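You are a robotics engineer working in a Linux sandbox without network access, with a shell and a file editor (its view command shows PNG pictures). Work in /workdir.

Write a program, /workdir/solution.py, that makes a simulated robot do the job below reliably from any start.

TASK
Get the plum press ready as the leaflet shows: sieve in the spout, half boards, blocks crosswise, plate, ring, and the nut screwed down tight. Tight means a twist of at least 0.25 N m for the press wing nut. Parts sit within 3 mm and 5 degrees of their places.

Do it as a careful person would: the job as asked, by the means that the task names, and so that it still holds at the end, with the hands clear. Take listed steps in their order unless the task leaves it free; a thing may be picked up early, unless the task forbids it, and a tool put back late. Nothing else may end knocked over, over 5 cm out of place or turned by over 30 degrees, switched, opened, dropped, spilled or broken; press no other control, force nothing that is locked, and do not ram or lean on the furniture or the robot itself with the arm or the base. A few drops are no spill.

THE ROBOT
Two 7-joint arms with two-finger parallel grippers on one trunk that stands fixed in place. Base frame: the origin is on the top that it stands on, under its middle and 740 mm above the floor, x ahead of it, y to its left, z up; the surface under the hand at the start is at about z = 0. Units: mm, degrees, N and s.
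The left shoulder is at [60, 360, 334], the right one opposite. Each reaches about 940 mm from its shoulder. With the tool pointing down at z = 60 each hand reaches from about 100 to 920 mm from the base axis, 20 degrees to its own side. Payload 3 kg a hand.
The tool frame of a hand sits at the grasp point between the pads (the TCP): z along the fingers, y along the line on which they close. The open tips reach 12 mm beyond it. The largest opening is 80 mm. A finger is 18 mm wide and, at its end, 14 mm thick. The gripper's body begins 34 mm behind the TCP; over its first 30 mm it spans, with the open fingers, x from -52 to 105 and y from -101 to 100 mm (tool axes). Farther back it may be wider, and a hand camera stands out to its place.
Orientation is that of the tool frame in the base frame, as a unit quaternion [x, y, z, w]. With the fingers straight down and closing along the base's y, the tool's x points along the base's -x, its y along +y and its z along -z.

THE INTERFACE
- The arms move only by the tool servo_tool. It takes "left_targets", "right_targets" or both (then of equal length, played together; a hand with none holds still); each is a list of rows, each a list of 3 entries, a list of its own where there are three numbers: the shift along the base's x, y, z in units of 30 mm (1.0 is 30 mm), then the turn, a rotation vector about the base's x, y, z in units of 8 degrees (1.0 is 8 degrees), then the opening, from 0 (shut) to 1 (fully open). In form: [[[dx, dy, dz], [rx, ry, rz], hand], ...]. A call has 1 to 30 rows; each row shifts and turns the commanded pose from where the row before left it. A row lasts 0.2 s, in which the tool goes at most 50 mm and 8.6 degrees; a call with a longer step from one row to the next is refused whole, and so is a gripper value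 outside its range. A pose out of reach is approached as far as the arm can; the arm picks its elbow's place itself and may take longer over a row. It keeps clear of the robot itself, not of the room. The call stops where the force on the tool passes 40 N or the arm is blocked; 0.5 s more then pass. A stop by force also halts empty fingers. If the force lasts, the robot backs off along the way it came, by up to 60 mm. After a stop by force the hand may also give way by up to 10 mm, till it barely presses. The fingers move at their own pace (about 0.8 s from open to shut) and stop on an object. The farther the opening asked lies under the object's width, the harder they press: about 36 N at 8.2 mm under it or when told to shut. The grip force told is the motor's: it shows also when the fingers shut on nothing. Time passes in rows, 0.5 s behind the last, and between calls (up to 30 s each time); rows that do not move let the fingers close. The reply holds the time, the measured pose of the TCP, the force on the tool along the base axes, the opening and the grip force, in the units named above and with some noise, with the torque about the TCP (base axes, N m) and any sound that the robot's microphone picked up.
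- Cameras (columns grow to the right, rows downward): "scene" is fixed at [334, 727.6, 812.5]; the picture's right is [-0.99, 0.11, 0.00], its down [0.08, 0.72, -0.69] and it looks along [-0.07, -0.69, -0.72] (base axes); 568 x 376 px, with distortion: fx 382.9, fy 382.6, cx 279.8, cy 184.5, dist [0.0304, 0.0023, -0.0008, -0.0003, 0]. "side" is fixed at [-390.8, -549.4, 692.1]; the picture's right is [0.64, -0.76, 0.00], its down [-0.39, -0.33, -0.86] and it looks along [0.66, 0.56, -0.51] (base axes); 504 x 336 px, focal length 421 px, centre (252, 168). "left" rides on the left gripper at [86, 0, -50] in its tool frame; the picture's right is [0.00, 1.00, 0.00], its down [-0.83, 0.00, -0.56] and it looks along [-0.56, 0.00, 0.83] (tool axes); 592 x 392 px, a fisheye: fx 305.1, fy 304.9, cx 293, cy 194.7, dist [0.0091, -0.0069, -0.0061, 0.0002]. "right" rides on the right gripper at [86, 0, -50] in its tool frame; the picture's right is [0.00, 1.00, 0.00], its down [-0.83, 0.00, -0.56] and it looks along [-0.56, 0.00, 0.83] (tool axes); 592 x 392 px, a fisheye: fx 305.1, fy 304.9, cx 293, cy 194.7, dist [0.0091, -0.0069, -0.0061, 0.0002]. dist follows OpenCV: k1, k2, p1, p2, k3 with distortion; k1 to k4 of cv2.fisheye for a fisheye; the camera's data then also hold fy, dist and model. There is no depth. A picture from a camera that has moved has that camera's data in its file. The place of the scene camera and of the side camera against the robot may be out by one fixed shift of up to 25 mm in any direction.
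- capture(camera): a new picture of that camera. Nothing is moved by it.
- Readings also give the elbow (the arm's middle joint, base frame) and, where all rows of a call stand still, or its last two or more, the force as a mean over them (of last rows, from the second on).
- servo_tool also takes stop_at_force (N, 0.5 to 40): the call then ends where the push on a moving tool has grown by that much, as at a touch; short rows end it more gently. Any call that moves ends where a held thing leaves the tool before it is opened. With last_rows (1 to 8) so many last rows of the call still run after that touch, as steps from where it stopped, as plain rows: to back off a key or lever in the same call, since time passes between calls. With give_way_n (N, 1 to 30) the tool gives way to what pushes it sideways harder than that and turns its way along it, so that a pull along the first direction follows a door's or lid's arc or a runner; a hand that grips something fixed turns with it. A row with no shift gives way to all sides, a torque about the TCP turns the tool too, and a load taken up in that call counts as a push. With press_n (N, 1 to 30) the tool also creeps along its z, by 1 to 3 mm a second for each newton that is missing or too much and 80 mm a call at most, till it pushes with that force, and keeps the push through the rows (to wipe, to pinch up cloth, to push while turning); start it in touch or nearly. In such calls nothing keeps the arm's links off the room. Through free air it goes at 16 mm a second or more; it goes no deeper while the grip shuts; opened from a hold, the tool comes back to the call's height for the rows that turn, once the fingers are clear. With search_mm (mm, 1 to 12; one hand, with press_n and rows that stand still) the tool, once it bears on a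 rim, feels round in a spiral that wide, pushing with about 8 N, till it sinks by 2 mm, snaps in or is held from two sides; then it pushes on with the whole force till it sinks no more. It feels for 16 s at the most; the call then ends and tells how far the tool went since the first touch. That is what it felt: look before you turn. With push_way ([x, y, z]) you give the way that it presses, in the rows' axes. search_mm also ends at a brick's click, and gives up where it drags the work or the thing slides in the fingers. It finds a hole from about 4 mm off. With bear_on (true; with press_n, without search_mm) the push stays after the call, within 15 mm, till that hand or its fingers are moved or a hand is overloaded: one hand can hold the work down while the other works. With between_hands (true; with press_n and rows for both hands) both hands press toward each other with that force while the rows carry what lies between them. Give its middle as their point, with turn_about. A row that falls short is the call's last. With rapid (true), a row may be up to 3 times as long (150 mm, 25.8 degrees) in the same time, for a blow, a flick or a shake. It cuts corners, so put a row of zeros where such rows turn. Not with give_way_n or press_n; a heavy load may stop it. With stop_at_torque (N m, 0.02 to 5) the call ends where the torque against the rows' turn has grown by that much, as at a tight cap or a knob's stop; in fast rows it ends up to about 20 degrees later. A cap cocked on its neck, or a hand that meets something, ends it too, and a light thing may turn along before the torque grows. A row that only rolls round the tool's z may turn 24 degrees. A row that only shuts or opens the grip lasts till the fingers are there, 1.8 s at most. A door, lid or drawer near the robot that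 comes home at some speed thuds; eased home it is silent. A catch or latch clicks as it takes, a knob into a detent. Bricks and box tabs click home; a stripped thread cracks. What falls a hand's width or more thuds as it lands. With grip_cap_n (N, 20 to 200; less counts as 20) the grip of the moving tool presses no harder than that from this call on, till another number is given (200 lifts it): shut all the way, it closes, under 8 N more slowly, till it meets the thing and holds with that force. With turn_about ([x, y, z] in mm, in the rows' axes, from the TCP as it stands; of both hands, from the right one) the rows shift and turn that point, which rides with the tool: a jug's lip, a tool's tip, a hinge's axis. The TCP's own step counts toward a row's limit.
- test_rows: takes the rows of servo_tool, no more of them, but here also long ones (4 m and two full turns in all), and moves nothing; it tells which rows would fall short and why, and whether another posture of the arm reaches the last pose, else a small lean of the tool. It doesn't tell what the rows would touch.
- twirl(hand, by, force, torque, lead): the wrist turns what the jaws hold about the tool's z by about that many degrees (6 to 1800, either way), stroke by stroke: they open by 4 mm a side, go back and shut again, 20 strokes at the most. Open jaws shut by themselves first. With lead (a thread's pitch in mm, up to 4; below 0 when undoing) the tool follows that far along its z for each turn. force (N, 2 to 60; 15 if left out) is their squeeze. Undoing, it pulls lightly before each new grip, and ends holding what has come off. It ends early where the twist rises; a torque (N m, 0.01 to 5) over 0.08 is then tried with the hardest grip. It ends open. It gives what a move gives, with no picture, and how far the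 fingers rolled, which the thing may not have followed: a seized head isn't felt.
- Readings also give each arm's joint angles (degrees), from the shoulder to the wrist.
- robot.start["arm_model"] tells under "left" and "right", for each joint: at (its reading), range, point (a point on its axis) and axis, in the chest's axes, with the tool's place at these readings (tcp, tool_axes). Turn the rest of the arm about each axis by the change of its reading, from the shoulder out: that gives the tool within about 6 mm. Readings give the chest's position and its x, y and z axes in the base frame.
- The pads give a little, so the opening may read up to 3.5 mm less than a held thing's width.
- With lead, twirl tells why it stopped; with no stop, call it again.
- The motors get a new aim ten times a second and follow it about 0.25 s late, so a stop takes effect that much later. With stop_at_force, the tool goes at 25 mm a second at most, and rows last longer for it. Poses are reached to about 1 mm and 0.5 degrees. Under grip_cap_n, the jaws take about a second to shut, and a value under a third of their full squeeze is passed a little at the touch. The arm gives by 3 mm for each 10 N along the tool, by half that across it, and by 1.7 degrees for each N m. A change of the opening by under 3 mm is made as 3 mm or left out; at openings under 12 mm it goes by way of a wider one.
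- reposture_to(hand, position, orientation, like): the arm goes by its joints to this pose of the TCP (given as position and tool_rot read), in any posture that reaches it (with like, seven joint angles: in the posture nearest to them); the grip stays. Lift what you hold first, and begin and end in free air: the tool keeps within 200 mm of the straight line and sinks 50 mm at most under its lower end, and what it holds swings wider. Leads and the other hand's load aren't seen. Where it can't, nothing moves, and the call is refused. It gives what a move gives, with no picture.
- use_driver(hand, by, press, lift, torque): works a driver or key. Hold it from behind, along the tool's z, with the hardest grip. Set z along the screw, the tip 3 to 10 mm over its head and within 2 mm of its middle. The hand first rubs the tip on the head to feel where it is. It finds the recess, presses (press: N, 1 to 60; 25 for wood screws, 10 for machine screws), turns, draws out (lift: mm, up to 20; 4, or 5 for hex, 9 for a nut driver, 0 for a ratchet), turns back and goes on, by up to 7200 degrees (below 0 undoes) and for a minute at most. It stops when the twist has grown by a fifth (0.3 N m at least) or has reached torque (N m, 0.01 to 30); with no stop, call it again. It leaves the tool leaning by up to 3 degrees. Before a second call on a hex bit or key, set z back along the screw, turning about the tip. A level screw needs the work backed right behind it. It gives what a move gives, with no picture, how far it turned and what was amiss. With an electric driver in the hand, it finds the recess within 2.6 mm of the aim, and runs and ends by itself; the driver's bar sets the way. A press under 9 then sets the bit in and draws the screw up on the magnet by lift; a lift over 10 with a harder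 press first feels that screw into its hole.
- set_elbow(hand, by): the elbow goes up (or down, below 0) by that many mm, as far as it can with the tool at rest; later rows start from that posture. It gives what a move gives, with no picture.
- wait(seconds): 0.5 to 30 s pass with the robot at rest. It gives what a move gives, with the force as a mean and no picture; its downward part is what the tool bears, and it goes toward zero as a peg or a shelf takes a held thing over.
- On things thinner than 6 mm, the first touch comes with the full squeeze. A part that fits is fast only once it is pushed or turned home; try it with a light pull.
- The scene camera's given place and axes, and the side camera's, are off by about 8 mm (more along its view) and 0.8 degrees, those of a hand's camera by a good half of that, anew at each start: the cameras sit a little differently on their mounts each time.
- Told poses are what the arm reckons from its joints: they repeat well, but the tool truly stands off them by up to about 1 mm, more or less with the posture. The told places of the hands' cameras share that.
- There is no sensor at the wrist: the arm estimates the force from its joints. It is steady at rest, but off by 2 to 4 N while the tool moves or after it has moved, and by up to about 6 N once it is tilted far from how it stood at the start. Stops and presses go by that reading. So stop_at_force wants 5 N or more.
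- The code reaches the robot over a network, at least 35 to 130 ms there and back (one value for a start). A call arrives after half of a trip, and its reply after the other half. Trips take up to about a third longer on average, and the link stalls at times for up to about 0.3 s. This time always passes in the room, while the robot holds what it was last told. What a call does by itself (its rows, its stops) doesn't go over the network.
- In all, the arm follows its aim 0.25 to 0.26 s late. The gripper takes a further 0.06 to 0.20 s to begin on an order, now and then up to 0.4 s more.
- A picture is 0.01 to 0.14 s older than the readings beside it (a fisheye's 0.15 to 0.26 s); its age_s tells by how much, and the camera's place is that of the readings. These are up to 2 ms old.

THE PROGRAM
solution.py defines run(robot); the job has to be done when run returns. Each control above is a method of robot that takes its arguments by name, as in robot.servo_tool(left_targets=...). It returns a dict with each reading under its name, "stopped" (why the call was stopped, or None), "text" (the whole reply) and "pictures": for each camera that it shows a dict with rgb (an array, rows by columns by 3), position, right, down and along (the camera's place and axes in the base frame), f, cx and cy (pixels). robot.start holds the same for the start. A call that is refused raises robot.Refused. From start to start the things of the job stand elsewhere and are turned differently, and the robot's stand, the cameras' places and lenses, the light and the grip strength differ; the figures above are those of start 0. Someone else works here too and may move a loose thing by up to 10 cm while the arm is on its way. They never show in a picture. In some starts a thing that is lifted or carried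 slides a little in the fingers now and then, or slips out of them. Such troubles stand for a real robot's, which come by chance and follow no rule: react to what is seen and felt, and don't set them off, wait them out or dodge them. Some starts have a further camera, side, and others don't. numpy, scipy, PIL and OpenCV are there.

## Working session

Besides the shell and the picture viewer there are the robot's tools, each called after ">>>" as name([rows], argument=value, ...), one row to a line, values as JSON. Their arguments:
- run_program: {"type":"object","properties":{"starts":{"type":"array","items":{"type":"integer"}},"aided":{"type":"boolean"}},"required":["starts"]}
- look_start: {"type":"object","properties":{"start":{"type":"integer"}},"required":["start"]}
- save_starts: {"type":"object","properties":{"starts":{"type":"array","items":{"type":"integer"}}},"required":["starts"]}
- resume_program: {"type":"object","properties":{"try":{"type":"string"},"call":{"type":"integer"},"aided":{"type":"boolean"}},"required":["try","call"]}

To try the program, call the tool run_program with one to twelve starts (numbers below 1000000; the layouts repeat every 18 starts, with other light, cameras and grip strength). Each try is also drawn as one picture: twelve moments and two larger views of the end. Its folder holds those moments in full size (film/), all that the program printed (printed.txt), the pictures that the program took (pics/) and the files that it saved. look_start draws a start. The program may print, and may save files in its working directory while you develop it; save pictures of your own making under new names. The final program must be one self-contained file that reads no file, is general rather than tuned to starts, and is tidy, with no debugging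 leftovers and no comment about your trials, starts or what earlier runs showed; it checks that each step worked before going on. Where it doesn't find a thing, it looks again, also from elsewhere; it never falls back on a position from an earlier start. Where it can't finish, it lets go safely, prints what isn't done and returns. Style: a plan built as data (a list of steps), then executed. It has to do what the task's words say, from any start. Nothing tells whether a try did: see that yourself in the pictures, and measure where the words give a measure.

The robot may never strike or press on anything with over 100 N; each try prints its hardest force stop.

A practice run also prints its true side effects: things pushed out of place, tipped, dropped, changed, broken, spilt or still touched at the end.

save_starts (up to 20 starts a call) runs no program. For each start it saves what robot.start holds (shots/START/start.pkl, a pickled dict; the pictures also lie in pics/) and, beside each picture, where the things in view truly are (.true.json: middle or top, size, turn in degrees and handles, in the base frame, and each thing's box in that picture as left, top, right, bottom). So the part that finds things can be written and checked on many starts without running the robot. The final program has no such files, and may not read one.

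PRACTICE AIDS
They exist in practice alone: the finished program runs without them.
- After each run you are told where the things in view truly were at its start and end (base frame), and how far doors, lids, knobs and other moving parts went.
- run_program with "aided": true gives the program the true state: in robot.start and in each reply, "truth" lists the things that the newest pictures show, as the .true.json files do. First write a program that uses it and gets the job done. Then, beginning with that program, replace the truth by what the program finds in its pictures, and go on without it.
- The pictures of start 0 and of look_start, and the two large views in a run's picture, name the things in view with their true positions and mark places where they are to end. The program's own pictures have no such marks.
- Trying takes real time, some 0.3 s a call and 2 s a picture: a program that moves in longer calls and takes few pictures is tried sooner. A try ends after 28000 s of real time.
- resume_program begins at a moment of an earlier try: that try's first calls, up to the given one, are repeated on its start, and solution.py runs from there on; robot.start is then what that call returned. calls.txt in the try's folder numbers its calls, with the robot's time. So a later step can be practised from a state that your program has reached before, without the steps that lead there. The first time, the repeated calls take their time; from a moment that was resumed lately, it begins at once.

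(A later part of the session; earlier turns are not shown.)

```bash
cd /workdir && sed -n 1,200p runs/019_start11/debug.txt | cut -c1-220 | awk '/STEP sieve/{c++} c>=1 && c<=3' 
```

```text
[52 53] STEP sieve in the spout
[54 62]   travel left [282. -16. 400.  16.  25.   0.] err [-0.1  0.4 -0.3 -0.3 -0.2  0.2] q [ 12. -34.   0. 139.   6.  99.  12.]
[56 64]   jaws 57.0 -> 57.0 F [1.6 0.4 0.4]
[57 67]   travel right [313.  -6.  79.  -9.  45.   0.] err [-0.2 -0.1  0.4 -0.  -0.   0.2] q [-18.  18.   9. 140.   2.  67.   5.]
[57 67]   REACH right [313.  -6.  34.  -9.  45.   0.] opening 57.0
[59 68]    fit sieve  1.00 moved [-0.  -0.1 -0.1  0.   0.   0. ] at [ 369.2 -392.9   -0.1]  pic 59
[61 71]   slide right err [ 0.5 -0.7  0.1 -0.1 -0.   0.1] F [2.2 0.5 2.4] w 57.0 None
[62 73]   jaws 0 -> 43.1 F [2.  0.5 2.5]
[65 76]    fit sieve in hand 0.92 moved [-0.3 -0.2 -0.3 -0.1 -0.4  0. ] at [ 368.3 -392.8   45.2]  pic 65
[68 84]   travel right [279.  52. 151.  79.  45.  -0.] err [ 0.3  0.  -0.2  0.3  0.2 -0.2] q [ 23. -15.  51. 164. -32.  55. -34.]
[70 86]    fit sieve in hand 0.97 moved [-2.3  0.2 -0.2  0.4  1.2 -0.2] at [ 231.4 -141.5  115.8]  pic 70
[70 86]    fit press  0.72 moved [-1.1 -0.8 -0.3  0.   0.  -0. ] at [ 348.9 -150.6   -0.3]  pic 70
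[71 87]   slide right err [ 0.3  0.1 -0.4  0.1  0.2 -0. ] F [-0.7 -1.6  1.9] w 43.1 None
[73 88]    fit sieve in hand 0.98 moved [ 0.2  0.2  0.2  0.1 -0.1 -0. ] at [ 232.8 -141.8  115.6]  pic 73
[73 88]    fit press  0.72 moved [-1.2 -0.6 -0.3  0.   0.   0. ] at [ 348.9 -150.4   -0.3]  pic 73
[75 89]   STOPPED servo_tool stopped in row 7 (right hand): the force on the tool changed by as much as was asked; the commanded pose now lies on the row's line, as far along as the tool got
[75 91]   slide right err [-0.2 -0.4 18.3 -0.5 -0.2 -0.1] F [-0.9 -2.3  1.3] w 43.1 stopped in row 7 (right hand): the force on the tool changed by as much as was asked; the commanded pose now lies on the row's line, as 
[76 91]   STOPPED servo_tool stopped in row 2 (right hand): the force on the tool changed by as much as was asked; the commanded pose now lies on the row's line, as far along as the tool got
[76 92]   slide right err [-0.3 -0.4 18.3 -0.5 -0.2 -0.1] F [-0.6 -2.7  0.6] w 43.1 stopped in row 2 (right hand): the force on the tool changed by as much as was asked; the commanded pose now lies on the row's line, as 
[77 93] SETBACK Setback('the sieve did not go in')
[77 93] STEP sieve in the spout
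[79 94]   travel right [280.  52. 151.  79.  46.  -1.] err [ 0.2 -0.1  0.2  0.2  0.2 -0.1] q [ 23. -14.  52. 164. -34.  56. -33.]
[81 95]    fit sieve in hand 0.98 moved [ 0.2  0.   0.5  0.4  0.2 -0. ] at [ 233.8 -141.6  116.8]  pic 81
[81 95]    fit press  0.70 moved [-1.  -0.8 -0.4  0.   0.  -0.1] at [ 349.1 -150.6   -0.4]  pic 81
[82 96]   slide right err [ 0.1 -0.   0.  -0.1  0.   0.1] F [-0.8 -1.9  0.6] w 43.1 None
[84 98]    fit sieve in hand 1.00 moved [-0.2  0.1  0.2  0.   0.1 -0. ] at [ 232.4 -142.2  115.9]  pic 84
[84 98]    fit press  0.71 moved [-1.1 -0.6 -0.1  0.   0.  -0.2] at [ 348.9 -150.4   -0.1]  pic 84
[86 99]   STOPPED servo_tool stopped in row 7 (right hand): the force on the tool changed by as much as was asked; the commanded pose now lies on the row's line, as far along as the tool got
[86 101]   slide right err [ 0.1  0.4 18.9 -0.  -0.1 -0.1] F [-0.8 -1.7  0.9] w 43.1 stopped in row 7 (right hand): the force on the tool changed by as much as was asked; the commanded pose now lies on the row's line, as
[87 101]   STOPPED servo_tool stopped in row 2 (right hand): the force on the tool changed by as much as was asked; the commanded pose now lies on the row's line, as far along as the tool got
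[87 102]   slide right err [ 0.1  0.5 18.9 -0.  -0.1 -0.1] F [-1.3 -1.1  1.3] w 43.1 stopped in row 2 (right hand): the force on the tool changed by as much as was asked; the commanded pose now lies on the row's line, as
[88 103] SETBACK Setback('the sieve did not go in')
[88 103] STEP sieve in the spout
[90 104]   travel right [280.  52. 150.  79.  47.  -1.] err [0.2 0.1 0.5 0.1 0.3 0.1] q [ 23. -14.  52. 163. -34.  57. -32.]
[92 105]    fit sieve in hand 0.99 moved [-0.2  0.2 -0.1  0.2  0.2 -0. ] at [ 233.1 -141.5  116.4]  pic 92
[92 105]    fit press  0.72 moved [-1.2 -0.5 -0.3  0.   0.  -0. ] at [ 348.9 -150.3   -0.3]  pic 92
[93 106]   slide right err [-0.4  0.4  0.7  0.2  0.   0.1] F [-1.1 -2.  -1.2] w 43.1 None
[95 107]    fit sieve in hand 0.99 moved [ 0.3 -0.3 -0.3 -0.  -0.  -0. ] at [ 232.2 -142.2  116.2]  pic 95
[95 107]    fit press  0.69 moved [-1.  -0.6 -0.4  0.   0.  -0.1] at [ 349.1 -150.4   -0.4]  pic 95
[97 108]   STOPPED servo_tool stopped in row 7 (right hand): the force on the tool changed by as much as was asked; the commanded pose now lies on the row's line, as far along as the tool got
[97 110]   slide right err [ 0.6  0.9 18.8 -0.2 -0.2 -0.2] F [-1.2 -2.5  1.1] w 43.1 stopped in row 7 (right hand): the force on the tool changed by as much as was asked; the commanded pose now lies on the row's line, as
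[98 110]   STOPPED servo_tool stopped in row 2 (right hand): the force on the tool changed by as much as was asked; the commanded pose now lies on the row's line, as far along as the tool got
[98 112]   slide right err [ 0.5  0.9 18.8 -0.2 -0.1 -0.4] F [-0.6 -2.   0.8] w 43.1 stopped in row 2 (right hand): the force on the tool changed by as much as was asked; the commanded pose now lies on the row's line, as
[99 113] SETBACK Setback('the sieve did not go in')
```

```bash
cd /workdir && head -30 runs/019_start11/debug.txt | cut -c1-220; python dev/pic.py 019_start11 tmp/m.png 3 1 14 19 24 29 70 73
```

```text
[0 0] STEP find the press and its parts
[2 3]   travel left [322. -14. 390.  14.  34.  -0.] err [ 0.1 -0.6  0.  -0.2 -0.1  0.1] q [ 17. -20.  -6. 129.   5. 104.  12.]
[6 6]   travel right [322.  14. 390. -14.  34.  -0.] err [-0.6  0.3  0.3 -0.1 -0.2 -0.1] q [-13. -21.  21. 129.  10. 105.   4.]
[10 9]   travel left [285. -18. 400.  18.  25.   0.] err [-0.8  0.2 -0.2  0.1  0.1  0.1] q [ 19. -33.  -4. 138.   4.  99.  16.]
[12 11]   travel right [369.  28. 345. -64.  34.   0.] err [ 0.9 -0.4 -0.2  0.   0.3  0.1] q [-16. -21.  28. 136.  32.  91.  36.]
[16 14]   travel right [337.  44. 411. -80.  10.   0.] err [-1.4  0.8 -0.9 -0.1 -0.3 -0.5] q [ -7. -49.  34. 141.  33.  90.  49.]
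[20 20]   travel right [369.  41. 345.  64.  34.   0.] err [ 0.7  0.2  0.5  0.1 -0.1  0.4] q [ 15. -24.  36. 138. -15.  81. -54.]
[24 23]   travel right [338.  27. 353.  78.   5.   0.] err [ 0.1  0.2  0.6  0.5 -0.3  0.1] q [ 18. -39.  10. 151.   2.  68. -80.]
[26 24]    fit press  0.75 moved [-0.8  9.7  0.   0.   0.   2. ] at [ 349.2 -150.3    0. ] [-0.8 -4.3 -1.8 -0.   0.4  0.1] pic 14
[28 28]   travel right [344.  -7. 350.   7.  34.  -0.] err [ 0.  -0.2  0.1 -0.1 -0.1 -0.2] q [-17. -14.  11. 129.  -1.  98.  -7.]
[30 29]    fit press  0.75 moved [ 0. -0.  0.  0.  0. -0.] at [ 349.2 -150.3    0. ] [-1.  -4.3 -2.  -0.   0.5  0.2] pic 14
[32 31]   travel right [349. -39. 400.  39.  25.   0.] err [-0.7 -0.3 -0.3  0.3  0.1 -0.2] q [-26. -24.  -4. 131. -14.  95. -29.]
[34 34]   travel left [602. -57. 345.  66.  34.   0.] err [-0.1 -1.   1.2 -0.  -0.3 -0.3] q [35. 21. 15. 90. 24. 88. 54.]
[38 37]   travel left [569. -66. 411.  76.  10.   0.] err [ 0.1  0.2 -0.2  0.1  0.   0.4] q [ 45.   3.  19. 103.   9.  77.  71.]
[42 43]   travel left [602. -64. 345. -66.  34.   0.] err [ 0.1 -0.2 -0.6  0.1  0.1 -0.2] q [ 49.  23.  30.  89. -37.  94. -46.]
[46 46]   travel left [571. -56. 353. -75.   5.   0.] err [ 0.4  0.5 -0.3 -0.2 -0.2  0. ] q [ 29.   4.  29. 110.  -7.  67. -70.]
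[48 47]    fit press  0.76 moved [0.9 0.5 0.  0.  0.  0.5] at [ 350.  -149.8    0. ] [-4.1 -4.9 -8.9  0.5  0.2  0.2] pic 36
[50 52]   travel left [435. -38. 350.  38.  34.  -0.] err [-0.5 -0.4  0.6 -0.1  0.1 -0.1] q [ 17.  -2.  14. 117.  17.  95.  27.]
[52 53]    fit press  0.75 moved [ 0.   0.   0.   0.   0.  -0.3] at [ 350.1 -149.8    0. ] [-3.7 -5.  -9.2  0.5  0.1  0.5] pic 36
[52 53]    fit leaflet  0.85 moved [ 0.6 -1.1  0.   0.   0.   0. ] at [528.1  26.4   0. ]  pic 4
[52 53]    fit leaflet  0.52 moved [0.7 7.9 0.  0.  0.  3. ] at [528.2 132.9   0. ]  pic 4
[52 53]    fit leaflet  0.45 moved [ 0.6  5.6  0.   0.   0.  -3. ] at [528.1 -51.9   0. ]  pic 4
[52 53]    fit leaflet  0.08 moved [-9.  10.2  0.   0.   0.   0.3] at [-79.  190.2   0. ]  pic 4
[52 53]    fit leaflet  0.13 moved [20.7 -0.4  0.   0.   0.   1.2] at [ -51.8 -152.9    0. ]  pic 4
[52 53]    fit leaflet  0.04 moved [-15.9  -1.1   0.    0.    0.    1.2] at [-85.9  41.4   0. ]  pic 4
[52 53] STEP sieve in the spout
[54 62]   travel left [282. -16. 400.  16.  25.   0.] err [-0.1  0.4 -0.3 -0.3 -0.2  0.2] q [ 12. -34.   0. 139.   6.  99.  12.]
[56 64]   jaws 57.0 -> 57.0 F [1.6 0.4 0.4]
[57 67]   travel right [313.  -6.  79.  -9.  45.   0.] err [-0.2 -0.1  0.4 -0.  -0.   0.2] q [-18.  18.   9. 140.   2.  67.   5.]
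[57 67]   REACH right [313.  -6.  34.  -9.  45.   0.] opening 57.0
```

View /workdir/tmp/m.png

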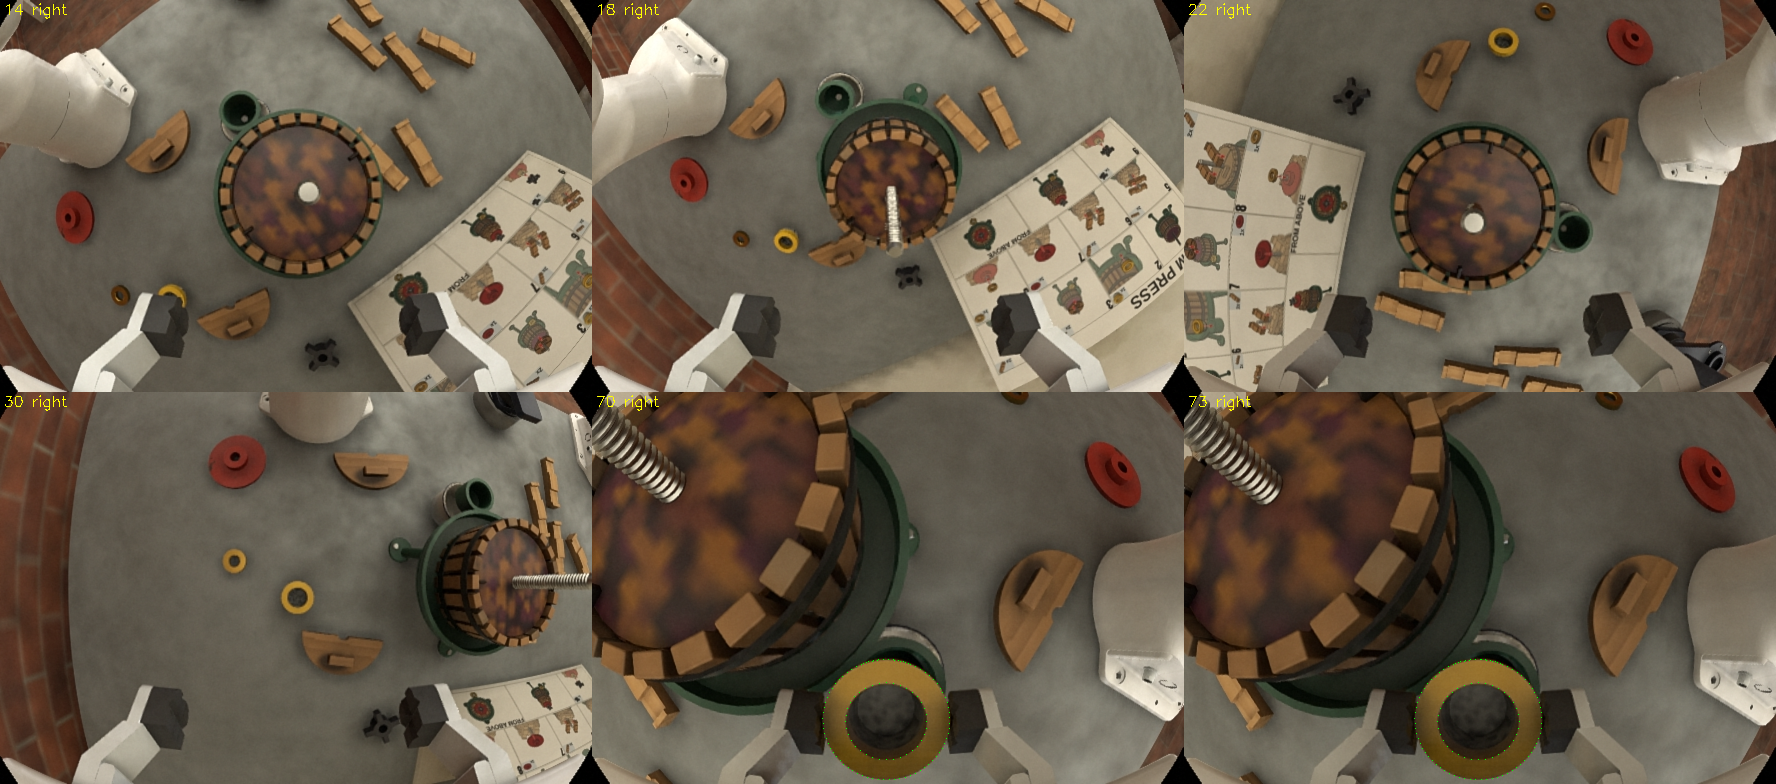

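```bash
cd /workdir && awk '/STEP layer 3, block 2/{c++} c>=1' runs/019_start12/debug.txt | grep -v "fit press" | cut -c1-200 | head -80
```

```text
[314 430] STEP layer 3, block 2
[315 430]   NOT REACHED row 14: the arm would meet the other arm; short by 19.0 mm and 16.0 degrees; ano
[319 443]   jaws 37.0 -> 37.4 F [-1.4 -0.6 -4.5]
[319 443]   travel right [537.  61.  67.  88.  52.   0.] err [ 0.   0.3 -0.4  0.2 -0.1  0.2] q [ 46.  40.  31. 115. -72.  78. -26.]
[319 443]   REACH right [537.  61.  22.  88.  52.   0.] opening 37.0
[321 444]    fit block  0.95 moved [ 0.8 -0.8 -0.5  0.   0.  -0.1] at [345.   95.1  -0.5]  pic 321
[323 447]   slide right err [-0.7 -0.2  0.1 -0.3 -0.1  0.2] F [-1.4 -1.2 -4.4] w 37.4 None
[324 448]   jaws 0 -> 23.4 F [-1.5 -1.  -4.3]
[327 451]    fit block in hand 0.96 moved [ 0.7 -0.2 -0.5 -0.1 -0.3 -0. ] at [345.5  94.8  44.3]  pic 327
[328 451]   NOT REACHED row 19: the arm would meet the other arm; short by 4.0 mm and 5.0 degrees; anoth
[329 451]   NOT REACHED row 19: the arm would meet the other arm; short by 8.0 mm and 9.0 degrees; anoth
[330 451]   NOT REACHED row 14: the arm would meet the other arm; short by 4.0 mm and 2.0 degrees; anoth
[332 451]   STOPPED servo_tool stopped in row 9 (right hand): the held thing left the tool; the commanded pose is now the measured one
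[332 455] SETBACK Setback('the block slipped out of the hand')
[332 455] STEP layer 3, block 2
[335 462]   travel right [295. -24. 400.  24.  25.   0.] err [ 0.4 -1.   0.1 -0.1 -0.2 -0.1] q [ -8. -32.  -9. 137. -11.  99. -14.]
[337 465]   travel left [438. -37. 350.  37.  34.  -0.] err [-0.1  0.5  0.   0.1 -0.2 -0. ] q [ 24.  -2.   5. 116.  16.  95.  27.]
[342 472]   jaws 37.0 -> 37.4 F [-1.4 -0.1  1.7]
[342 472]   travel left [326. -31.  67. -19.  20.  -0.] err [ 0.2 -1.1 -0.3  0.2  0.4 -0.1] q [ 26.   8.   7. 155. -12.  37.  -7.]
[342 472]   REACH left [326. -31.  22. -19.  20.  -0.] opening 37.0
[344 473]    fit block  0.56 moved [-0.9  0.1  0.2  0.   0.  -0. ] at [322.8 206.8   0.2]  pic 344
[346 476]   slide left err [ 0.1  0.8 -0.8  0.2 -0.1 -0. ] F [-1.1  0.1  1.3] w 37.4 None
[347 478]   jaws 0 -> 23.2 F [-0.8  0.   1.9]
[350 480]    fit block in hand 0.48 moved [ 0.6  0.1  0.9  1.  -0.   0. ] at [323.1 207.   45.8]  pic 350
[350 480]    fit block in hand 0.38 moved [ 2.1 -2.7  0.4 -3.7 -3.8  0.4] at [321.9 207.4  50.5]  pic 350
[350 480]    fit block in hand 0.33 moved [-1.9  3.8  1.2  5.4  3.6 -0.5] at [323.9 206.8  41.9]  pic 350
[350 480]    fit block in hand 0.45 moved [ 1.8 -2.   2.2  0.5 -0.5 -0.1] at [319.5 210.7  49.9]  pic 350
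[350 480]    fit block in hand 0.36 moved [-3.4  4.5  4.2  3.1  2.2  0.3] at [323.9 205.7  46.3]  pic 350
[350 480]    fit block in hand 0.22 moved [ 1.7 -3.2 -2.2 -7.2 -6.6  0.9] at [319.5 209.3  54.4]  pic 350
[350 480]    fit block in hand 0.33 moved [-1.2  3.9  1.5  6.6  3.7 -1.3] at [328.6 202.   38.9]  pic 350
[352 484]   travel left [490. -50. 316.  50.  19.  -1.] err [-0.  -0.5  0.3 -0.1  0.1 -0.2] q [ 30.  -1.  15. 121.  15.  74.  39.]
[354 485]    fit block in hand 0.44 moved [ 0.1 -0.  -0.7  0.2 -1.1  0. ] at [350.6 -18.  294.4]  pic 354
[354 485]    fit block in hand 0.44 moved [ 2.4 -1.   1.8  0.3 -4.   0.8] at [348.8 -18.9 301.9]  pic 354
[354 485]    fit block in hand 0.34 moved [-4.3  0.3  0.6  0.5  6.4 -0.5] at [351.2 -17.8 291.6]  pic 354
[354 485]    fit block in hand 0.45 moved [ 2.5 -0.3  0.   0.7 -2.8 -0.1] at [345.5 -18.2 297.7]  pic 354
[354 485]    fit block in hand 0.34 moved [-1.2  0.2  2.4  0.5 -0.1  0.3] at [356.8 -17.8 294.8]  pic 354
[354 485]    fit block in hand 0.27 moved [-2.7 -1.2 -2.4  1.1 -0.7  1.6] at [340.6 -19.  304. ]  pic 354
[354 485]    fit block in hand 0.32 moved [-3.7  1.1  0.3  1.2  5.8 -1.5] at [358.  -17.  288.1]  pic 354
[354 485] SETBACK Setback('the block has slid in the fingers')
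[354 485] STEP layer 3, block 2
[356 506]   travel left [331. -11.  63. -19.  22.  -1.] err [ 0.3 -0.5 -0.  -0.  -0.3  0.4] q [ 13.  10.  -1. 154.  -8.  38. -10.]
[356 506]   REACH left [331. -11.  18. -19.  22.  -1.] opening None
[358 507]    fit block in hand 0.48 moved [ 0.6  0.   0.2  0.4 -0.2 -0.1] at [361.3 309.1  45.3]  pic 358
[358 507]    fit block in hand 0.23 moved [ 1.5  0.1 -5.2 -2.3 -2.9 -0.2] at [359.6 310.9  46.1]  pic 358
[358 507]    fit block in hand 0.50 moved [ 2.8 -0.6  2.5  3.4  4.1 -0.5] at [367.2 306.3  42.3]  pic 358
[358 507]    fit block in hand 0.40 moved [ 4.2 -2.2 -1.4 -0.8 -2.7 -0.3] at [358.5 310.6  46.8]  pic 358
[358 507]    fit block in hand 0.49 moved [-1.3  1.5 -0.9  0.8  0.6  0. ] at [365.9 306.9  41.3]  pic 358
[358 507]    fit block in hand 0.21 moved [-0.6 -0.6 -6.1 -2.5 -5.9  1.6] at [356.  311.2  52.4]  pic 358
[358 507]    fit block in hand 0.35 moved [-0.8  1.9  3.7  4.6  5.8 -1.6] at [368.7 305.8  38.8]  pic 358
[360 509]   STOPPED servo_tool stopped in row 5 (left hand): the force on the tool changed by as much as was asked; the commanded pose now lies on the row's line, as far along as the tool got
[360 510]   slide left err [ 0.5  0.1  8.8 -0.1 -0.1 -0.2] F [-1.   0.1  2.8] w 23.2 stopped in row 5 (left hand): the force on the tool changed by as much as was asked; the commanded pose now lies on
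[361 510]   STOPPED servo_tool stopped in row 2 (left hand): the force on the tool changed by as much as was asked; the commanded pose now lies on the row's line, as far along as the tool got
[361 511]   slide left err [ 0.3 -0.   8.7 -0.1 -0.   0.1] F [-1.6  1.   1.2] w 23.2 stopped in row 2 (left hand): the force on the tool changed by as much as was asked; the commanded pose now lies on
[362 512] SETBACK Setback('the block met something above the table')
[362 512] STEP layer 3, block 2
[364 532]   travel left [320. -13.  63. -48.  29.  -3.] err [ 0.7  0.6  0.6  0.5 -0.1 -0. ] q [ 17.  10.   1. 153. -26.  44. -18.]
[364 532]   REACH left [320. -13.  18. -48.  29.  -3.] opening None
[366 533]    fit block in hand 0.52 moved [ 0.3  0.   0.   1.1 -0.3 -0. ] at [361.3 310.6  45.3]  pic 366
[366 533]    fit block in hand 0.42 moved [-2.8  4.  -4.5 -0.7 -0.5  0.8] at [356.7 317.5  46.1]  pic 366
[366 533]    fit block in hand 0.47 moved [-1.8  3.8  4.  10.1  5.  -0.4] at [361.3 310.6  44.9]  pic 366
[366 533]    fit block in hand 0.50 moved [ 1.1 -2.4  2.   2.3  0.4 -0. ] at [358.6 314.2  51.2]  pic 366
[366 533]    fit block in hand 0.45 moved [-0.   0.7  2.7  2.1  0.3 -0. ] at [364.4 305.3  44.1]  pic 366
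[366 533]    fit block in hand 0.43 moved [ 1.5 -4.5 -1.8 -6.9 -5.6  1.6] at [360.1 310.9  55. ]  pic 366
[366 533]    fit block in hand 0.32 moved [-0.8  4.  -0.9  5.6  1.7 -2.1] at [364.9 306.1  36.2]  pic 366
[368 534]   STOPPED servo_tool stopped in row 5 (left hand): the force on the tool changed by as much as was asked; the commanded pose now lies on the row's line, as far along as the tool got
[368 536]   slide left err [ 0.6 -0.1  8.2 -0.2 -0.  -0.3] F [-1.2  0.6  1.6] w 23.2 stopped in row 5 (left hand): the force on the tool changed by as much as was asked; the commanded pose now lies on
[369 536]   STOPPED servo_tool stopped in row 2 (left hand): the force on the tool changed by as much as was asked; the commanded pose now lies on the row's line, as far along as the tool got
[369 537]   slide left err [ 0.4  0.   8.  -0.3 -0.1 -0.2] F [-1.2  0.5  1.9] w 23.2 stopped in row 2 (left hand): the force on the tool changed by as much as was asked; the commanded pose now lies on
[370 538]   jaws 31.2 -> 31.1 F [ 0.  -0.1  0.4]
[371 540] SETBACK Setback('the block has to be taken another way')
[371 540] STEP layer 3, block 2
[374 543]   jaws 37.0 -> 37.3 F [-0.9  0.9  0.4]
[374 543]   travel left [322. -13.  75. -47.  30.  -0.] err [-0.2  0.  -0.3 -0.1 -0.  -0.1] q [ 18.   8.   2. 154. -28.  45. -16.]
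[374 543]   REACH left [322. -13.  30. -47.  30.  -0.] opening 37.0
[376 544]    fit block  0.57 moved [-0.1 -2.8  0.2 -0.  -0.   0.7] at [360.8 307.3   7. ]  pic 376
[378 547]   slide left err [0.1 0.2 0.1 0.  0.  0.1] F [ 0.  -0.1  2.2] w 37.3 None
[379 548]   jaws 0 -> 23.0 F [ 0.1 -0.1  2.4]
[382 551]    fit block in hand 0.37 moved [-2.9  5.  -1.6  0.1 -0.1  0.4] at [358.3 312.6  50.5]  pic 382
[382 551]    fit block in hand 0.33 moved [ 2.6 -3.4 -4.6 -4.9 -2.4 -0.3] at [361.7 307.8  53.2]  pic 382
[382 551]    fit block in hand 0.49 moved [-3.5  5.9 -1.6 11.9  6.8  0. ] at [360.5 309.   45.8]  pic 382
```

View /workdir/runs/019_start12/film.png

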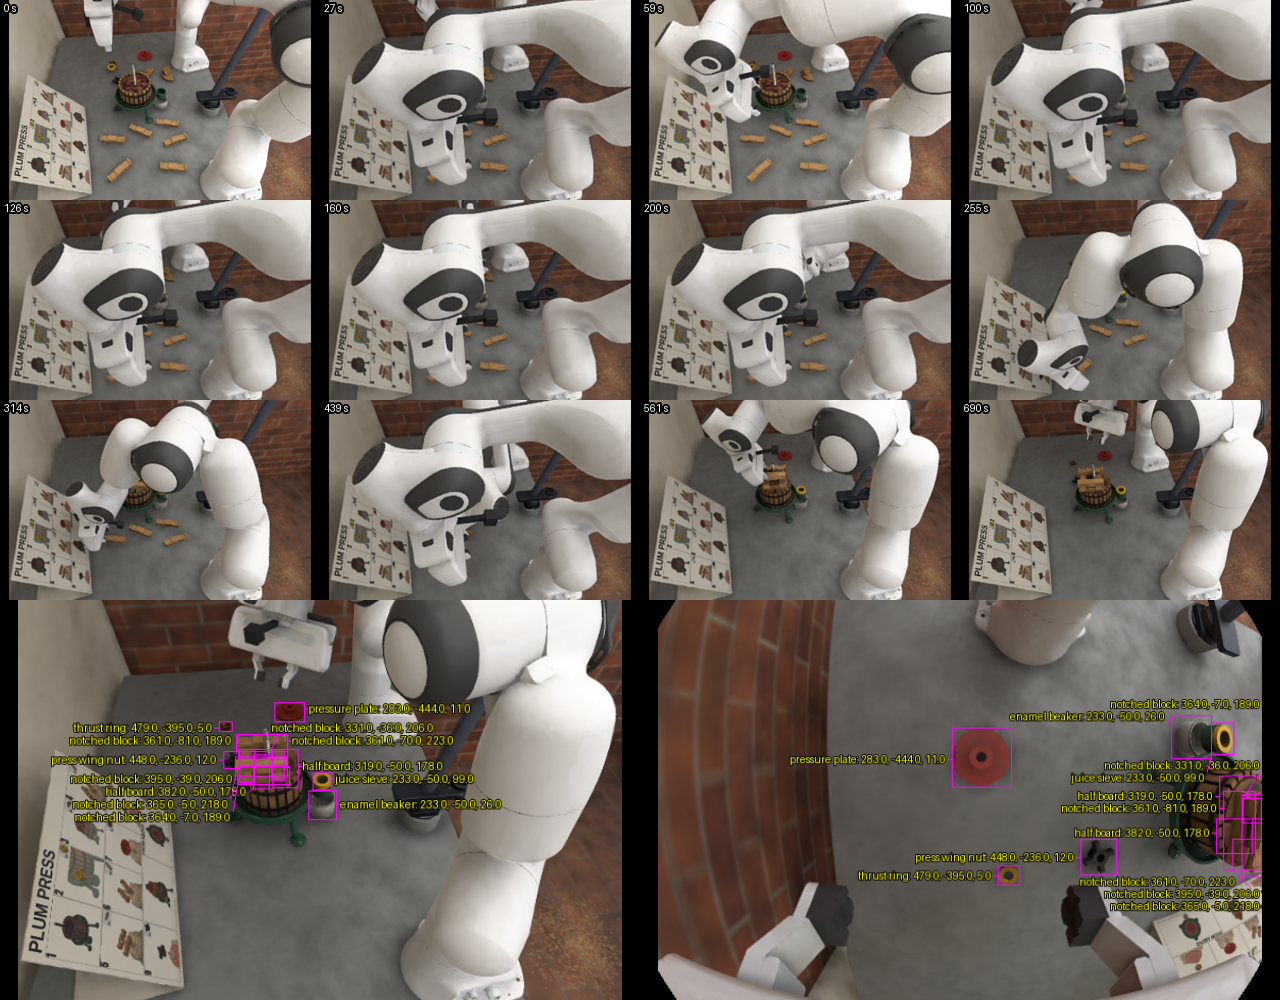

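```bash
cd /workdir && for r in runs/019_start* runs/012_start*; do grep -B4 -A7 "slipped out" $r/debug.txt | grep -v "fit press\|NOT REACHED\|jaws" | cut -c1-170 | sed "s|^|${r#runs/} |"; done | head -150
```

```text
019_start10 [143 170]    fit board  0.95 moved [-0.2  1.1 -0.4  0.   0.   0.4] at [ 400.4 -198.8   -0.1]  pic 143
019_start10 [145 173]   slide right err [ 0.   0.2 -0.   0.  -0.2 -0. ] F [-0.7 -0.6  3.7] w 27.5 None
019_start10 [147 174]   STOPPED servo_tool stopped in row 5 (right hand): the held thing left the tool; the commanded pose is now the measured one
019_start10 [147 175] SETBACK Setback('the board slipped out of the hand')
019_start10 [147 175] STEP far half board
019_start10 [150 179]   travel right [420.  19. 350. -19.  34.  -0.] err [-0.6  0.1  0.6 -0.1 -0.4  0. ] q [  5.  -2.  10. 116.   8.  99.  13.]
019_start10 [155 185]   travel right [383.  19.  76. -79.  45.   0.] err [-0.  -0.1  0.2  0.1 -0.1 -0.1] q [ -1.  17.   6. 144.  50.  54.  23.]
019_start10 [155 185]   REACH right [383.  19.  31. -79.  45.   0.] opening 51.0
019_start10 [157 186]    fit board  0.94 moved [-0.3 -0.4 -0.3  0.   0.  -0. ] at [ 401.4 -199.1   -0.3]  pic 157
019_start10 [159 189]   slide right err [ 0.1 -0.2  0.1 -0.3  0.2  0.2] F [ 0.  -0.6  1.6] w 50.5 None
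019_start10 --
019_start10 [185 228]    fit board  0.78 moved [-0.9  0.5 -0.5  0.   0.   0.3] at [ 152.1 -149.1   -0.5]  pic 185
019_start10 [187 230]   slide right err [-0.7  0.3 -0.5 -0.   0.4  0.1] F [-1.4 -2.   2.5] w 51.0 None
019_start10 [189 232]   STOPPED servo_tool stopped in row 5 (right hand): the held thing left the tool; the commanded pose is now the measured one
019_start10 [189 234] SETBACK Setback('the board slipped out of the hand')
019_start10 [189 234] STEP near half board
019_start10 [193 244]   travel right [268.  52. 350. -52.  34.  -0.] err [ 1.  -0.1 -0.2  0.1 -0.2 -0.1] q [  1. -40.  30. 146.  30. 103.  18.]
019_start10 [199 256]   travel right [247.  59.  76. 129. -30.   0.] err [-0.5 -0.3  0.3 -0.  -0.3 -0.1] q [  73.   -1.  -22.  167.   30.   41. -165.]
019_start10 [199 256]   REACH right [247.  59.  31. 129. -30.   0.] opening 51.0
019_start10 [201 257]    fit board  0.82 moved [-0.3 -0.  -0.5  0.   0.   0.6] at [ 154.  -153.3   -0.5]  pic 201
019_start10 [203 260]   slide right err [-0.  -0.3 -0.   0.3 -0.1 -0.1] F [-1.3 -0.4  4.1] w 51.2 None
019_start12 [86 107]   slide right err [-0.5  0.6  0.5 -0.1 -0.1  0. ] F [ 0.4 -0.1  3.2] w 50.4 None
019_start12 [90 111]    fit board in hand 0.90 moved [ 0.8  0.1 -0.8  0.4 -1.2  0. ] at [ 271.1 -252.    43.7]  pic 90
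019_start12 [92 111]   STOPPED servo_tool stopped in row 4 (right hand): the held thing left the tool; the commanded pose is now the measured one
019_start12 [92 113] SETBACK Setback('the board slipped out of the hand')
019_start12 [92 113] STEP far half board
019_start12 [95 116]   travel right [294.  18. 350. -18.  34.  -0.] err [ 0.2 -0.1 -0.2  0.2 -0.  -0.1] q [ -1. -24.  12. 138.  10.  99.   7.]
019_start12 [100 122]   travel right [275.  17.  76. -50.  45.  -0.] err [-0.3  0.3  0.7 -0.4  0.2 -0.1] q [ -6.  11.   9. 153.  27.  58.  13.]
019_start12 [100 122]   REACH right [275.  17.  31. -50.  45.  -0.] opening 51.0
019_start12 [102 124]    fit board  0.92 moved [-0.2 -0.9 -0.5  0.   0.  -0. ] at [ 290.4 -260.7   -0.5]  pic 102
019_start12 [104 126]   slide right err [-0.6 -0.   0.2  0.1 -0.1 -0.2] F [-1.2 -1.6  3.1] w 50.9 None
019_start12 --
019_start12 [195 257]    fit block  1.00 moved [-1.1  0.6 -0.   0.   0.  -0. ] at [436.5 267.8  -0. ]  pic 195
019_start12 [197 260]   slide left err [-0.3  0.   0.2  0.3 -0.1  0.1] F [ 0.  -0.2  1.1] w 37.4 None
019_start12 [199 262]   STOPPED servo_tool stopped in row 5 (left hand): the held thing left the tool; the commanded pose is now the measured one
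019_start12 [199 263] SETBACK Setback('the block slipped out of the hand')
019_start12 [199 263] STEP layer 1, block 2
019_start12 [202 267]   travel left [428. -12. 350.  12.  34.  -0.] err [-0.1 -0.   0.1 -0.  -0.5 -0.1] q [ 18.  -0.  -8. 114.   5.  99.   9.]
019_start12 [207 276]   travel left [401. -11.  67.  52.  20.   0.] err [-0.3  0.5  0.   0.   0.3  0.1] q [ 15.  14.  -7. 145.  28.  38.  24.]
019_start12 [207 276]   REACH left [401. -11.  22.  52.  20.   0.] opening 37.0
019_start12 [209 277]    fit block  1.00 moved [-1.   0.5 -0.1  0.   0.  -0.1] at [435.9 269.7  -0.1]  pic 209
019_start12 [211 280]   slide left err [-0.2 -0.3 -0.8 -0.1 -0.2 -0.2] F [ 0.8 -0.7  0.3] w 37.1 None
019_start12 --
019_start12 [332 451]   STOPPED servo_tool stopped in row 9 (right hand): the held thing left the tool; the commanded pose is now the measured one
019_start12 [332 455] SETBACK Setback('the block slipped out of the hand')
019_start12 [332 455] STEP layer 3, block 2
019_start12 [335 462]   travel right [295. -24. 400.  24.  25.   0.] err [ 0.4 -1.   0.1 -0.1 -0.2 -0.1] q [ -8. -32.  -9. 137. -11.  99. -14.]
019_start12 [337 465]   travel left [438. -37. 350.  37.  34.  -0.] err [-0.1  0.5  0.   0.1 -0.2 -0. ] q [ 24.  -2.   5. 116.  16.  95.  27.]
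019_start12 [342 472]   travel left [326. -31.  67. -19.  20.  -0.] err [ 0.2 -1.1 -0.3  0.2  0.4 -0.1] q [ 26.   8.   7. 155. -12.  37.  -7.]
019_start12 [342 472]   REACH left [326. -31.  22. -19.  20.  -0.] opening 37.0
019_start12 [344 473]    fit block  0.56 moved [-0.9  0.1  0.2  0.   0.  -0. ] at [322.8 206.8   0.2]  pic 344
019_start13 [171 240]    fit block  0.94 moved [-0.9 -0.3 -0.3  0.   0.  -0.2] at [176.1 231.9  -0.3]  pic 171
019_start13 [173 243]   slide left err [-0.3  0.1 -0.4 -0.2 -0.2  0.1] F [-0.4  0.4 -2.3] w 37.5 None
019_start13 [175 244]   STOPPED servo_tool stopped in row 5 (left hand): the held thing left the tool; the commanded pose is now the measured one
019_start13 [175 245] SETBACK Setback('the block slipped out of the hand')
019_start13 [175 245] STEP layer 1, block 2
019_start13 [178 250]   travel left [202. -39. 350.  39.  34.  -0.] err [-0.4 -0.3  0.2 -0.1 -0.2  0.1] q [ 14. -46.   8. 154.  17. 104.  18.]
019_start13 [183 258]   travel left [195. -45.  68.  23.  38.   0.] err [-0.1 -0.4 -0.3  0.   0.  -0.2] q [ 20.   2.  18. 167.  12.  48.   5.]
019_start13 [183 258]   REACH left [195. -45.  23.  23.  38.   0.] opening 37.0
019_start13 [185 259]    fit block  0.97 moved [ 0.   0.5 -0.3  0.   0.  -0. ] at [176.7 231.1  -0.3]  pic 185
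019_start13 [187 262]   slide left err [ 0.   0.7 -0.1  0.   0.2 -0.2] F [-0.8 -1.2 -1. ] w 37.0 None
019_start6 [338 536]    fit plate in hand 0.90 moved [ 1.   0.2  0.3  0.4 -0.1  0.2] at [ 132.2 -159.    45.1]  pic 338
019_start6 [340 536]   SOUND ['heard: thud']
019_start6 [340 536]   STOPPED servo_tool stopped in row 11 (right hand): the held thing left the tool; the commanded pose is now the measured one
019_start6 [340 540] SETBACK Setback('the plate slipped out of the hand')
019_start6 [340 540] STEP plate
019_start6 [343 543]   travel right [310.  61. 350. -61.  34.  -0.] err [ 0.5  0.5 -0.2 -0.4  0.1 -0. ] q [ 26. -30.  18. 144.  29.  94.  33.]
019_start6 [348 550]   travel right [239.  70.  68. -55.  45.   0.] err [-0.6 -0.5  0.3  0.2  0.1 -0.2] q [ 29.   9.  24. 160.  30.  53.  12.]
019_start6 [348 550]   REACH right [239.  70.  23. -55.  45.   0.] opening 49.0
019_start6 [350 551]    fit plate  0.84 moved [-0.1 -0.1 -0.5  0.   0.   0. ] at [ 138.9 -136.1   -0.5]  pic 350
019_start6 [352 554]   slide right err [ 0.6 -0.2 -0.5 -0.3  0.2 -0.1] F [ 0.3 -0.4 -0.1] w 48.7 None
019_start6 [356 558]    fit plate in hand 0.92 moved [-0.3 -0.1  0.2  0.3  0.3  0. ] at [ 138.7 -136.7   44.8]  pic 356
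019_start6 [358 558]   STOPPED servo_tool stopped in row 3 (right hand): the held thing left the tool; the commanded pose is now the measured one
019_start6 [358 560] SETBACK Setback('the plate slipped out of the hand')
019_start6 [358 560] STEP plate
019_start6 [361 563]   travel right [254.  62. 350. -62.  34.  -0.] err [ 0.1 -0.1 -0.2 -0.1 -0.4 -0.1] q [ 25. -42.  16. 152.  28.  98.  31.]
019_start6 [366 570]   travel right [236.  71.  68. -56.  45.   0.] err [-0.3 -0.2  0.4  0.   0.2 -0.2] q [ 28.   9.  25. 161.  30.  52.  12.]
019_start6 [366 570]   REACH right [236.  71.  23. -56.  45.   0.] opening 49.0
019_start6 [368 571]    fit plate  0.85 moved [ 0.1 -0.  -0.4  0.   0.   0. ] at [ 135.  -137.7   -0.4]  pic 368
019_start6 [370 574]   slide right err [ 0.2  0.3 -0.2  0.2  0.4 -0.2] F [-0.5  0.6  0.3] w 49.4 None
012_start1 [205 307]   STOPPED servo_tool stopped in row 3 (left hand): the held thing left the tool; the commanded pose is now the measured one
012_start1 [205 308]   slide left err [  0.4  -0.5 -26.9   0.   -0.2   0.2] F [-1.5  0.6 -2.8] w 0.0 stopped in row 3 (left hand): the held thing left the tool; the commanded pose i
012_start1 [207 311]   travel left [343.   5. 350.  -5.  34.  -0.] err [-0.6 -0.6  0.5 -0.1 -0.2 -0.1] q [ -3. -14.  -0. 130.  -2.  99.  -3.]
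012_start1 [209 313] SETBACK Setback('the block slipped out of the hand')
012_start1 [209 313] STEP layer 2, block 1
012_start1 [212 321]   travel left [354.  -9.  78.  57.  25.  -0.] err [ 0.2  0.1 -0.2  0.2  0.   0. ] q [ -1.   8.   4. 152.  30.  39.  25.]
012_start1 [212 321]   GRASP block 36 left [354.  -9.  33.  57.  25.  -0.] skew 0 slant 0 cost 7.8 hold [ 0.   3.1 32.7]
012_start1 [214 322]    fit block  0.93 moved [-0.6  0.6 -0.   0.   0.   0.1] at [411.4 309.4  -0. ]  pic 214
012_start1 [216 325]   slide left err [ 0.5 -0.8  0.7  0.3  0.1 -0.1] F [-1.8 -0.2  1. ] w 49.0 None
012_start1 [218 327]   STOPPED servo_tool stopped in row 2 (left hand): the force on the tool passed its limit at 40 N (the readings are from after the stop); the commanded pose is 
012_start1 [218 328]   slide left err [  0.8  -0.4 -40.1   0.3   0.2   0.1] F [-0.5 -1.5  3.9] w 15.7 stopped in row 2 (left hand): the force on the tool passed its limit at 40 N (t
012_start1 [220 331]   travel left [343.   5. 350.  -5.  34.  -0.] err [-0.6  0.1  0.3 -0.2 -0.3  0.1] q [ -3. -14.  -1. 130.  -2.  98.  -3.]
012_start1 [222 332] SETBACK Setback('the block slipped out of the hand')
012_start1 [222 332] STEP layer 2, block 1
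012_start1 [225 341]   travel left [351.  -9.  78.  57.  25.  -0.] err [-0.8  0.1 -0.2 -0.   0.1 -0.2] q [ -0.   8.   3. 153.  31.  39.  24.]
012_start1 [225 341]   GRASP block 36 left [351.  -9.  33.  57.  25.  -0.] skew 0 slant 0 cost 7.7 hold [ 0.   3.1 32.7]
012_start1 [227 342]    fit block  0.93 moved [-0.7  0.9 -0.1  0.   0.   0. ] at [408.2 311.1  -0.1]  pic 227
012_start1 [229 345]   slide left err [-0.1  0.3  0.4  0.1 -0.1 -0.1] F [-1.6 -2.2  0.6] w 49.3 None
012_start1 [231 346]   STOPPED servo_tool stopped in row 3 (left hand): the held thing left the tool; the commanded pose is now the measured one
012_start1 [231 347]   slide left err [ -0.4   0.2 -26.8   0.1  -0.2  -0.1] F [-0.7  0.2 -2.5] w 0.0 stopped in row 3 (left hand): the held thing left the tool; the commanded pose i
012_start1 [233 351]   travel left [343.   5. 350.  -5.  34.  -0.] err [-0.6  0.   0.6  0.  -0.   0.1] q [ -2. -14.  -1. 129.  -2.  99.  -3.]
012_start1 [235 352] SETBACK Setback('the block slipped out of the hand')
012_start1 [235 352] STEP layer 2, block 1
012_start1 [238 360]   travel left [350.  -8.  78.  57.  25.   0.] err [ 0.4  0.1 -0.9  0.1 -0.1 -0.3] q [ -0.   8.   3. 153.  31.  39.  24.]
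012_start1 [238 360]   GRASP block 36 left [350.  -8.  33.  57.  25.   0.] skew 0 slant 0 cost 7.7 hold [ 0.   3.1 32.7]
012_start1 [240 361]    fit block  0.90 moved [-0.5  0.7 -0.   0.   0.   0.1] at [407.9 311.4  -0. ]  pic 240
012_start1 [242 365]   slide left err [-0.3  0.3  0.3  0.1 -0.1  0.1] F [-1.4 -0.1  2.4] w 49.0 None
012_start1 [244 366]   STOPPED servo_tool stopped in row 3 (left hand): the held thing left the tool; the commanded pose is now the measured one
012_start1 [244 367]   slide left err [ -0.4  -0.2 -27.1   0.2  -0.2   0.1] F [-2.4  1.2 -2.5] w 0.0 stopped in row 3 (left hand): the held thing left the tool; the commanded pose i
012_start1 [246 371]   travel left [343.   5. 350.  -5.  34.  -0.] err [-1.2  0.3  0.6 -0.1 -0.3 -0.1] q [ -2. -14.  -2. 130.  -2.  98.  -3.]
012_start1 [248 372] SETBACK Setback('the block slipped out of the hand')
012_start1 [248 372] STEP layer 2, block 1
012_start1 [251 380]   travel left [350.  -8.  78.  57.  25.  -0.] err [0.9 0.4 0.1 0.  0.4 0.2] q [  0.   8.   3. 152.  30.  40.  25.]
012_start1 [251 380]   GRASP block 36 left [350.  -8.  33.  57.  25.  -0.] skew 0 slant 0 cost 7.7 hold [ 0.   3.1 32.7]
012_start1 [253 381]    fit block  0.89 moved [-0.7  0.8 -0.1  0.   0.   0.2] at [408.  311.4  -0.1]  pic 253
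012_start1 [255 384]   slide left err [ 0.5  0.3  1.  -0.  -0.1  0.4] F [-0.8  0.3 -0.4] w 49.3 None
012_start1 [257 386]   STOPPED servo_tool stopped in row 3 (left hand): the held thing left the tool; the commanded pose is now the measured one
012_start1 [257 387]   slide left err [ -0.4  -0.2 -26.4  -0.   -0.2   0.3] F [-0.3  0.1 -2.6] w 0.0 stopped in row 3 (left hand): the held thing left the tool; the commanded pose i
012_start1 [259 390]   travel left [343.   5. 350.  -5.  34.  -0.] err [-0.5 -0.5  0.5 -0.1 -0.  -0.1] q [ -2. -14.  -2. 129.  -2.  99.  -3.]
012_start1 [261 392] SETBACK Setback('the block slipped out of the hand')
012_start1 [261 392] STEP layer 2, block 1
012_start1 [264 399]   travel left [349.  -8.  78.  57.  25.   0.] err [-0.6  0.4 -0.8  0.3  0.  -0. ] q [  0.   8.   3. 153.  31.  39.  24.]
012_start1 [264 399]   GRASP block 36 left [349.  -8.  33.  57.  25.   0.] skew 0 slant 0 cost 7.7 hold [ 0.   3.1 32.7]
012_start1 [266 400]    fit block  0.91 moved [-0.9  0.7 -0.1  0.   0.   0.1] at [406.7 312.3  -0.1]  pic 266
012_start1 [268 404]   slide left err [ 0.9  0.3  0.3  0.2  0.1 -0.1] F [ 0.2 -0.3 -0.2] w 48.7 None
012_start1 [270 405]   STOPPED servo_tool stopped in row 3 (left hand): the held thing left the tool; the commanded pose is now the measured one
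012_start1 [270 406]   slide left err [  0.2  -0.1 -27.3   0.3   0.   -0.1] F [ 0.  -0.1 -2.2] w 0.0 stopped in row 3 (left hand): the held thing left the tool; the commanded pose i
012_start1 [272 410]   travel left [343.   5. 350.  -5.  34.  -0.] err [ 0.   0.4  0.5 -0.1 -0.   0. ] q [ -2. -14.  -2. 129.  -2.  99.  -3.]
012_start1 [274 411] SETBACK Setback('the block slipped out of the hand')
012_start1 [274 411] STEP layer 2, block 1
012_start1 [277 419]   travel left [347.  -8.  78.  57.  25.   0.] err [ 0.   0.8 -0.6 -0.  -0.1 -0. ] q [  0.   8.   2. 153.  31.  39.  24.]
012_start1 [277 419]   GRASP block 36 left [347.  -8.  33.  57.  25.   0.] skew 0 slant 0 cost 7.5 hold [ 0.   3.1 32.7]
012_start1 [279 420]    fit block  0.91 moved [-0.6  1.1  0.   0.   0.  -0. ] at [405.3 314.2   0. ]  pic 279
012_start1 [281 423]   slide left err [-0.1 -0.1  0.2 -0.1 -0.  -0. ] F [-0.3 -1.5  1.7] w 49.0 None
012_start1 [283 425]   STOPPED servo_tool stopped in row 3 (left hand): the held thing left the tool; the commanded pose is now the measured one
012_start1 [283 426]   slide left err [  0.2   0.2 -26.9  -0.   -0.    0.1] F [ 0.1 -0.3 -2.9] w 0.0 stopped in row 3 (left hand): the held thing left the tool; the commanded pose i
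012_start1 [285 429]   travel left [343.   5. 350.  -5.  34.  -0.] err [-0.5  0.3 -0.3 -0.1 -0.2  0.1] q [ -2. -14.  -2. 130.  -2.  98.  -3.]
012_start1 [287 430] SETBACK Setback('the block slipped out of the hand')
012_start1 [287 430] STEP layer 2, block 1
012_start1 [290 439]   travel left [343.  -8.  78.  57.  25.   0.] err [-0.4  0.4 -0.2  0.1 -0.2  0.1] q [  0.   7.   2. 154.  31.  39.  23.]
012_start1 [290 439]   GRASP block 36 left [343.  -8.  33.  57.  25.   0.] skew 0 slant 0 cost 7.3 hold [ 0.   3.1 32.7]
012_start1 [292 440]    fit block  0.92 moved [-0.6  1.  -0.2  0.   0.  -0. ] at [401.8 317.5  -0.2]  pic 292
012_start1 [294 443]   slide left err [-0.5 -0.   0.1  0.3 -0.  -0.3] F [-1.  -0.2  0.1] w 48.7 None
012_start1 [296 445]   STOPPED servo_tool stopped in row 3 (left hand): the held thing left the tool; the commanded pose is now the measured one
012_start1 [296 446]   slide left err [ -1.    0.2 -27.4   0.3  -0.1  -0.2] F [-0.6 -1.3 -3.2] w 0.0 stopped in row 3 (left hand): the held thing left the tool; the commanded pose i
012_start1 [298 449]   travel left [343.   5. 350.  -5.  34.  -0.] err [ 0.1 -0.1  0.3 -0.3 -0.1 -0. ] q [ -1. -14.  -2. 129.  -2.  99.  -3.]
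012_start1 [300 450] SETBACK Setback('the block slipped out of the hand')
012_start1 [300 450] END cpu 65
012_start2 [113 148]   STOPPED servo_tool stopped in row 5 (right hand): the held thing left the tool; the commanded pose is now the measured one
012_start2 [113 149]   slide right err [-0.1 -0.2  0.5  0.1 -0.2 -0.2] F [ 0.2  3.1 -0.5] w 18.8 stopped in row 5 (right hand): the held thing left the tool; the commanded pose is n
```

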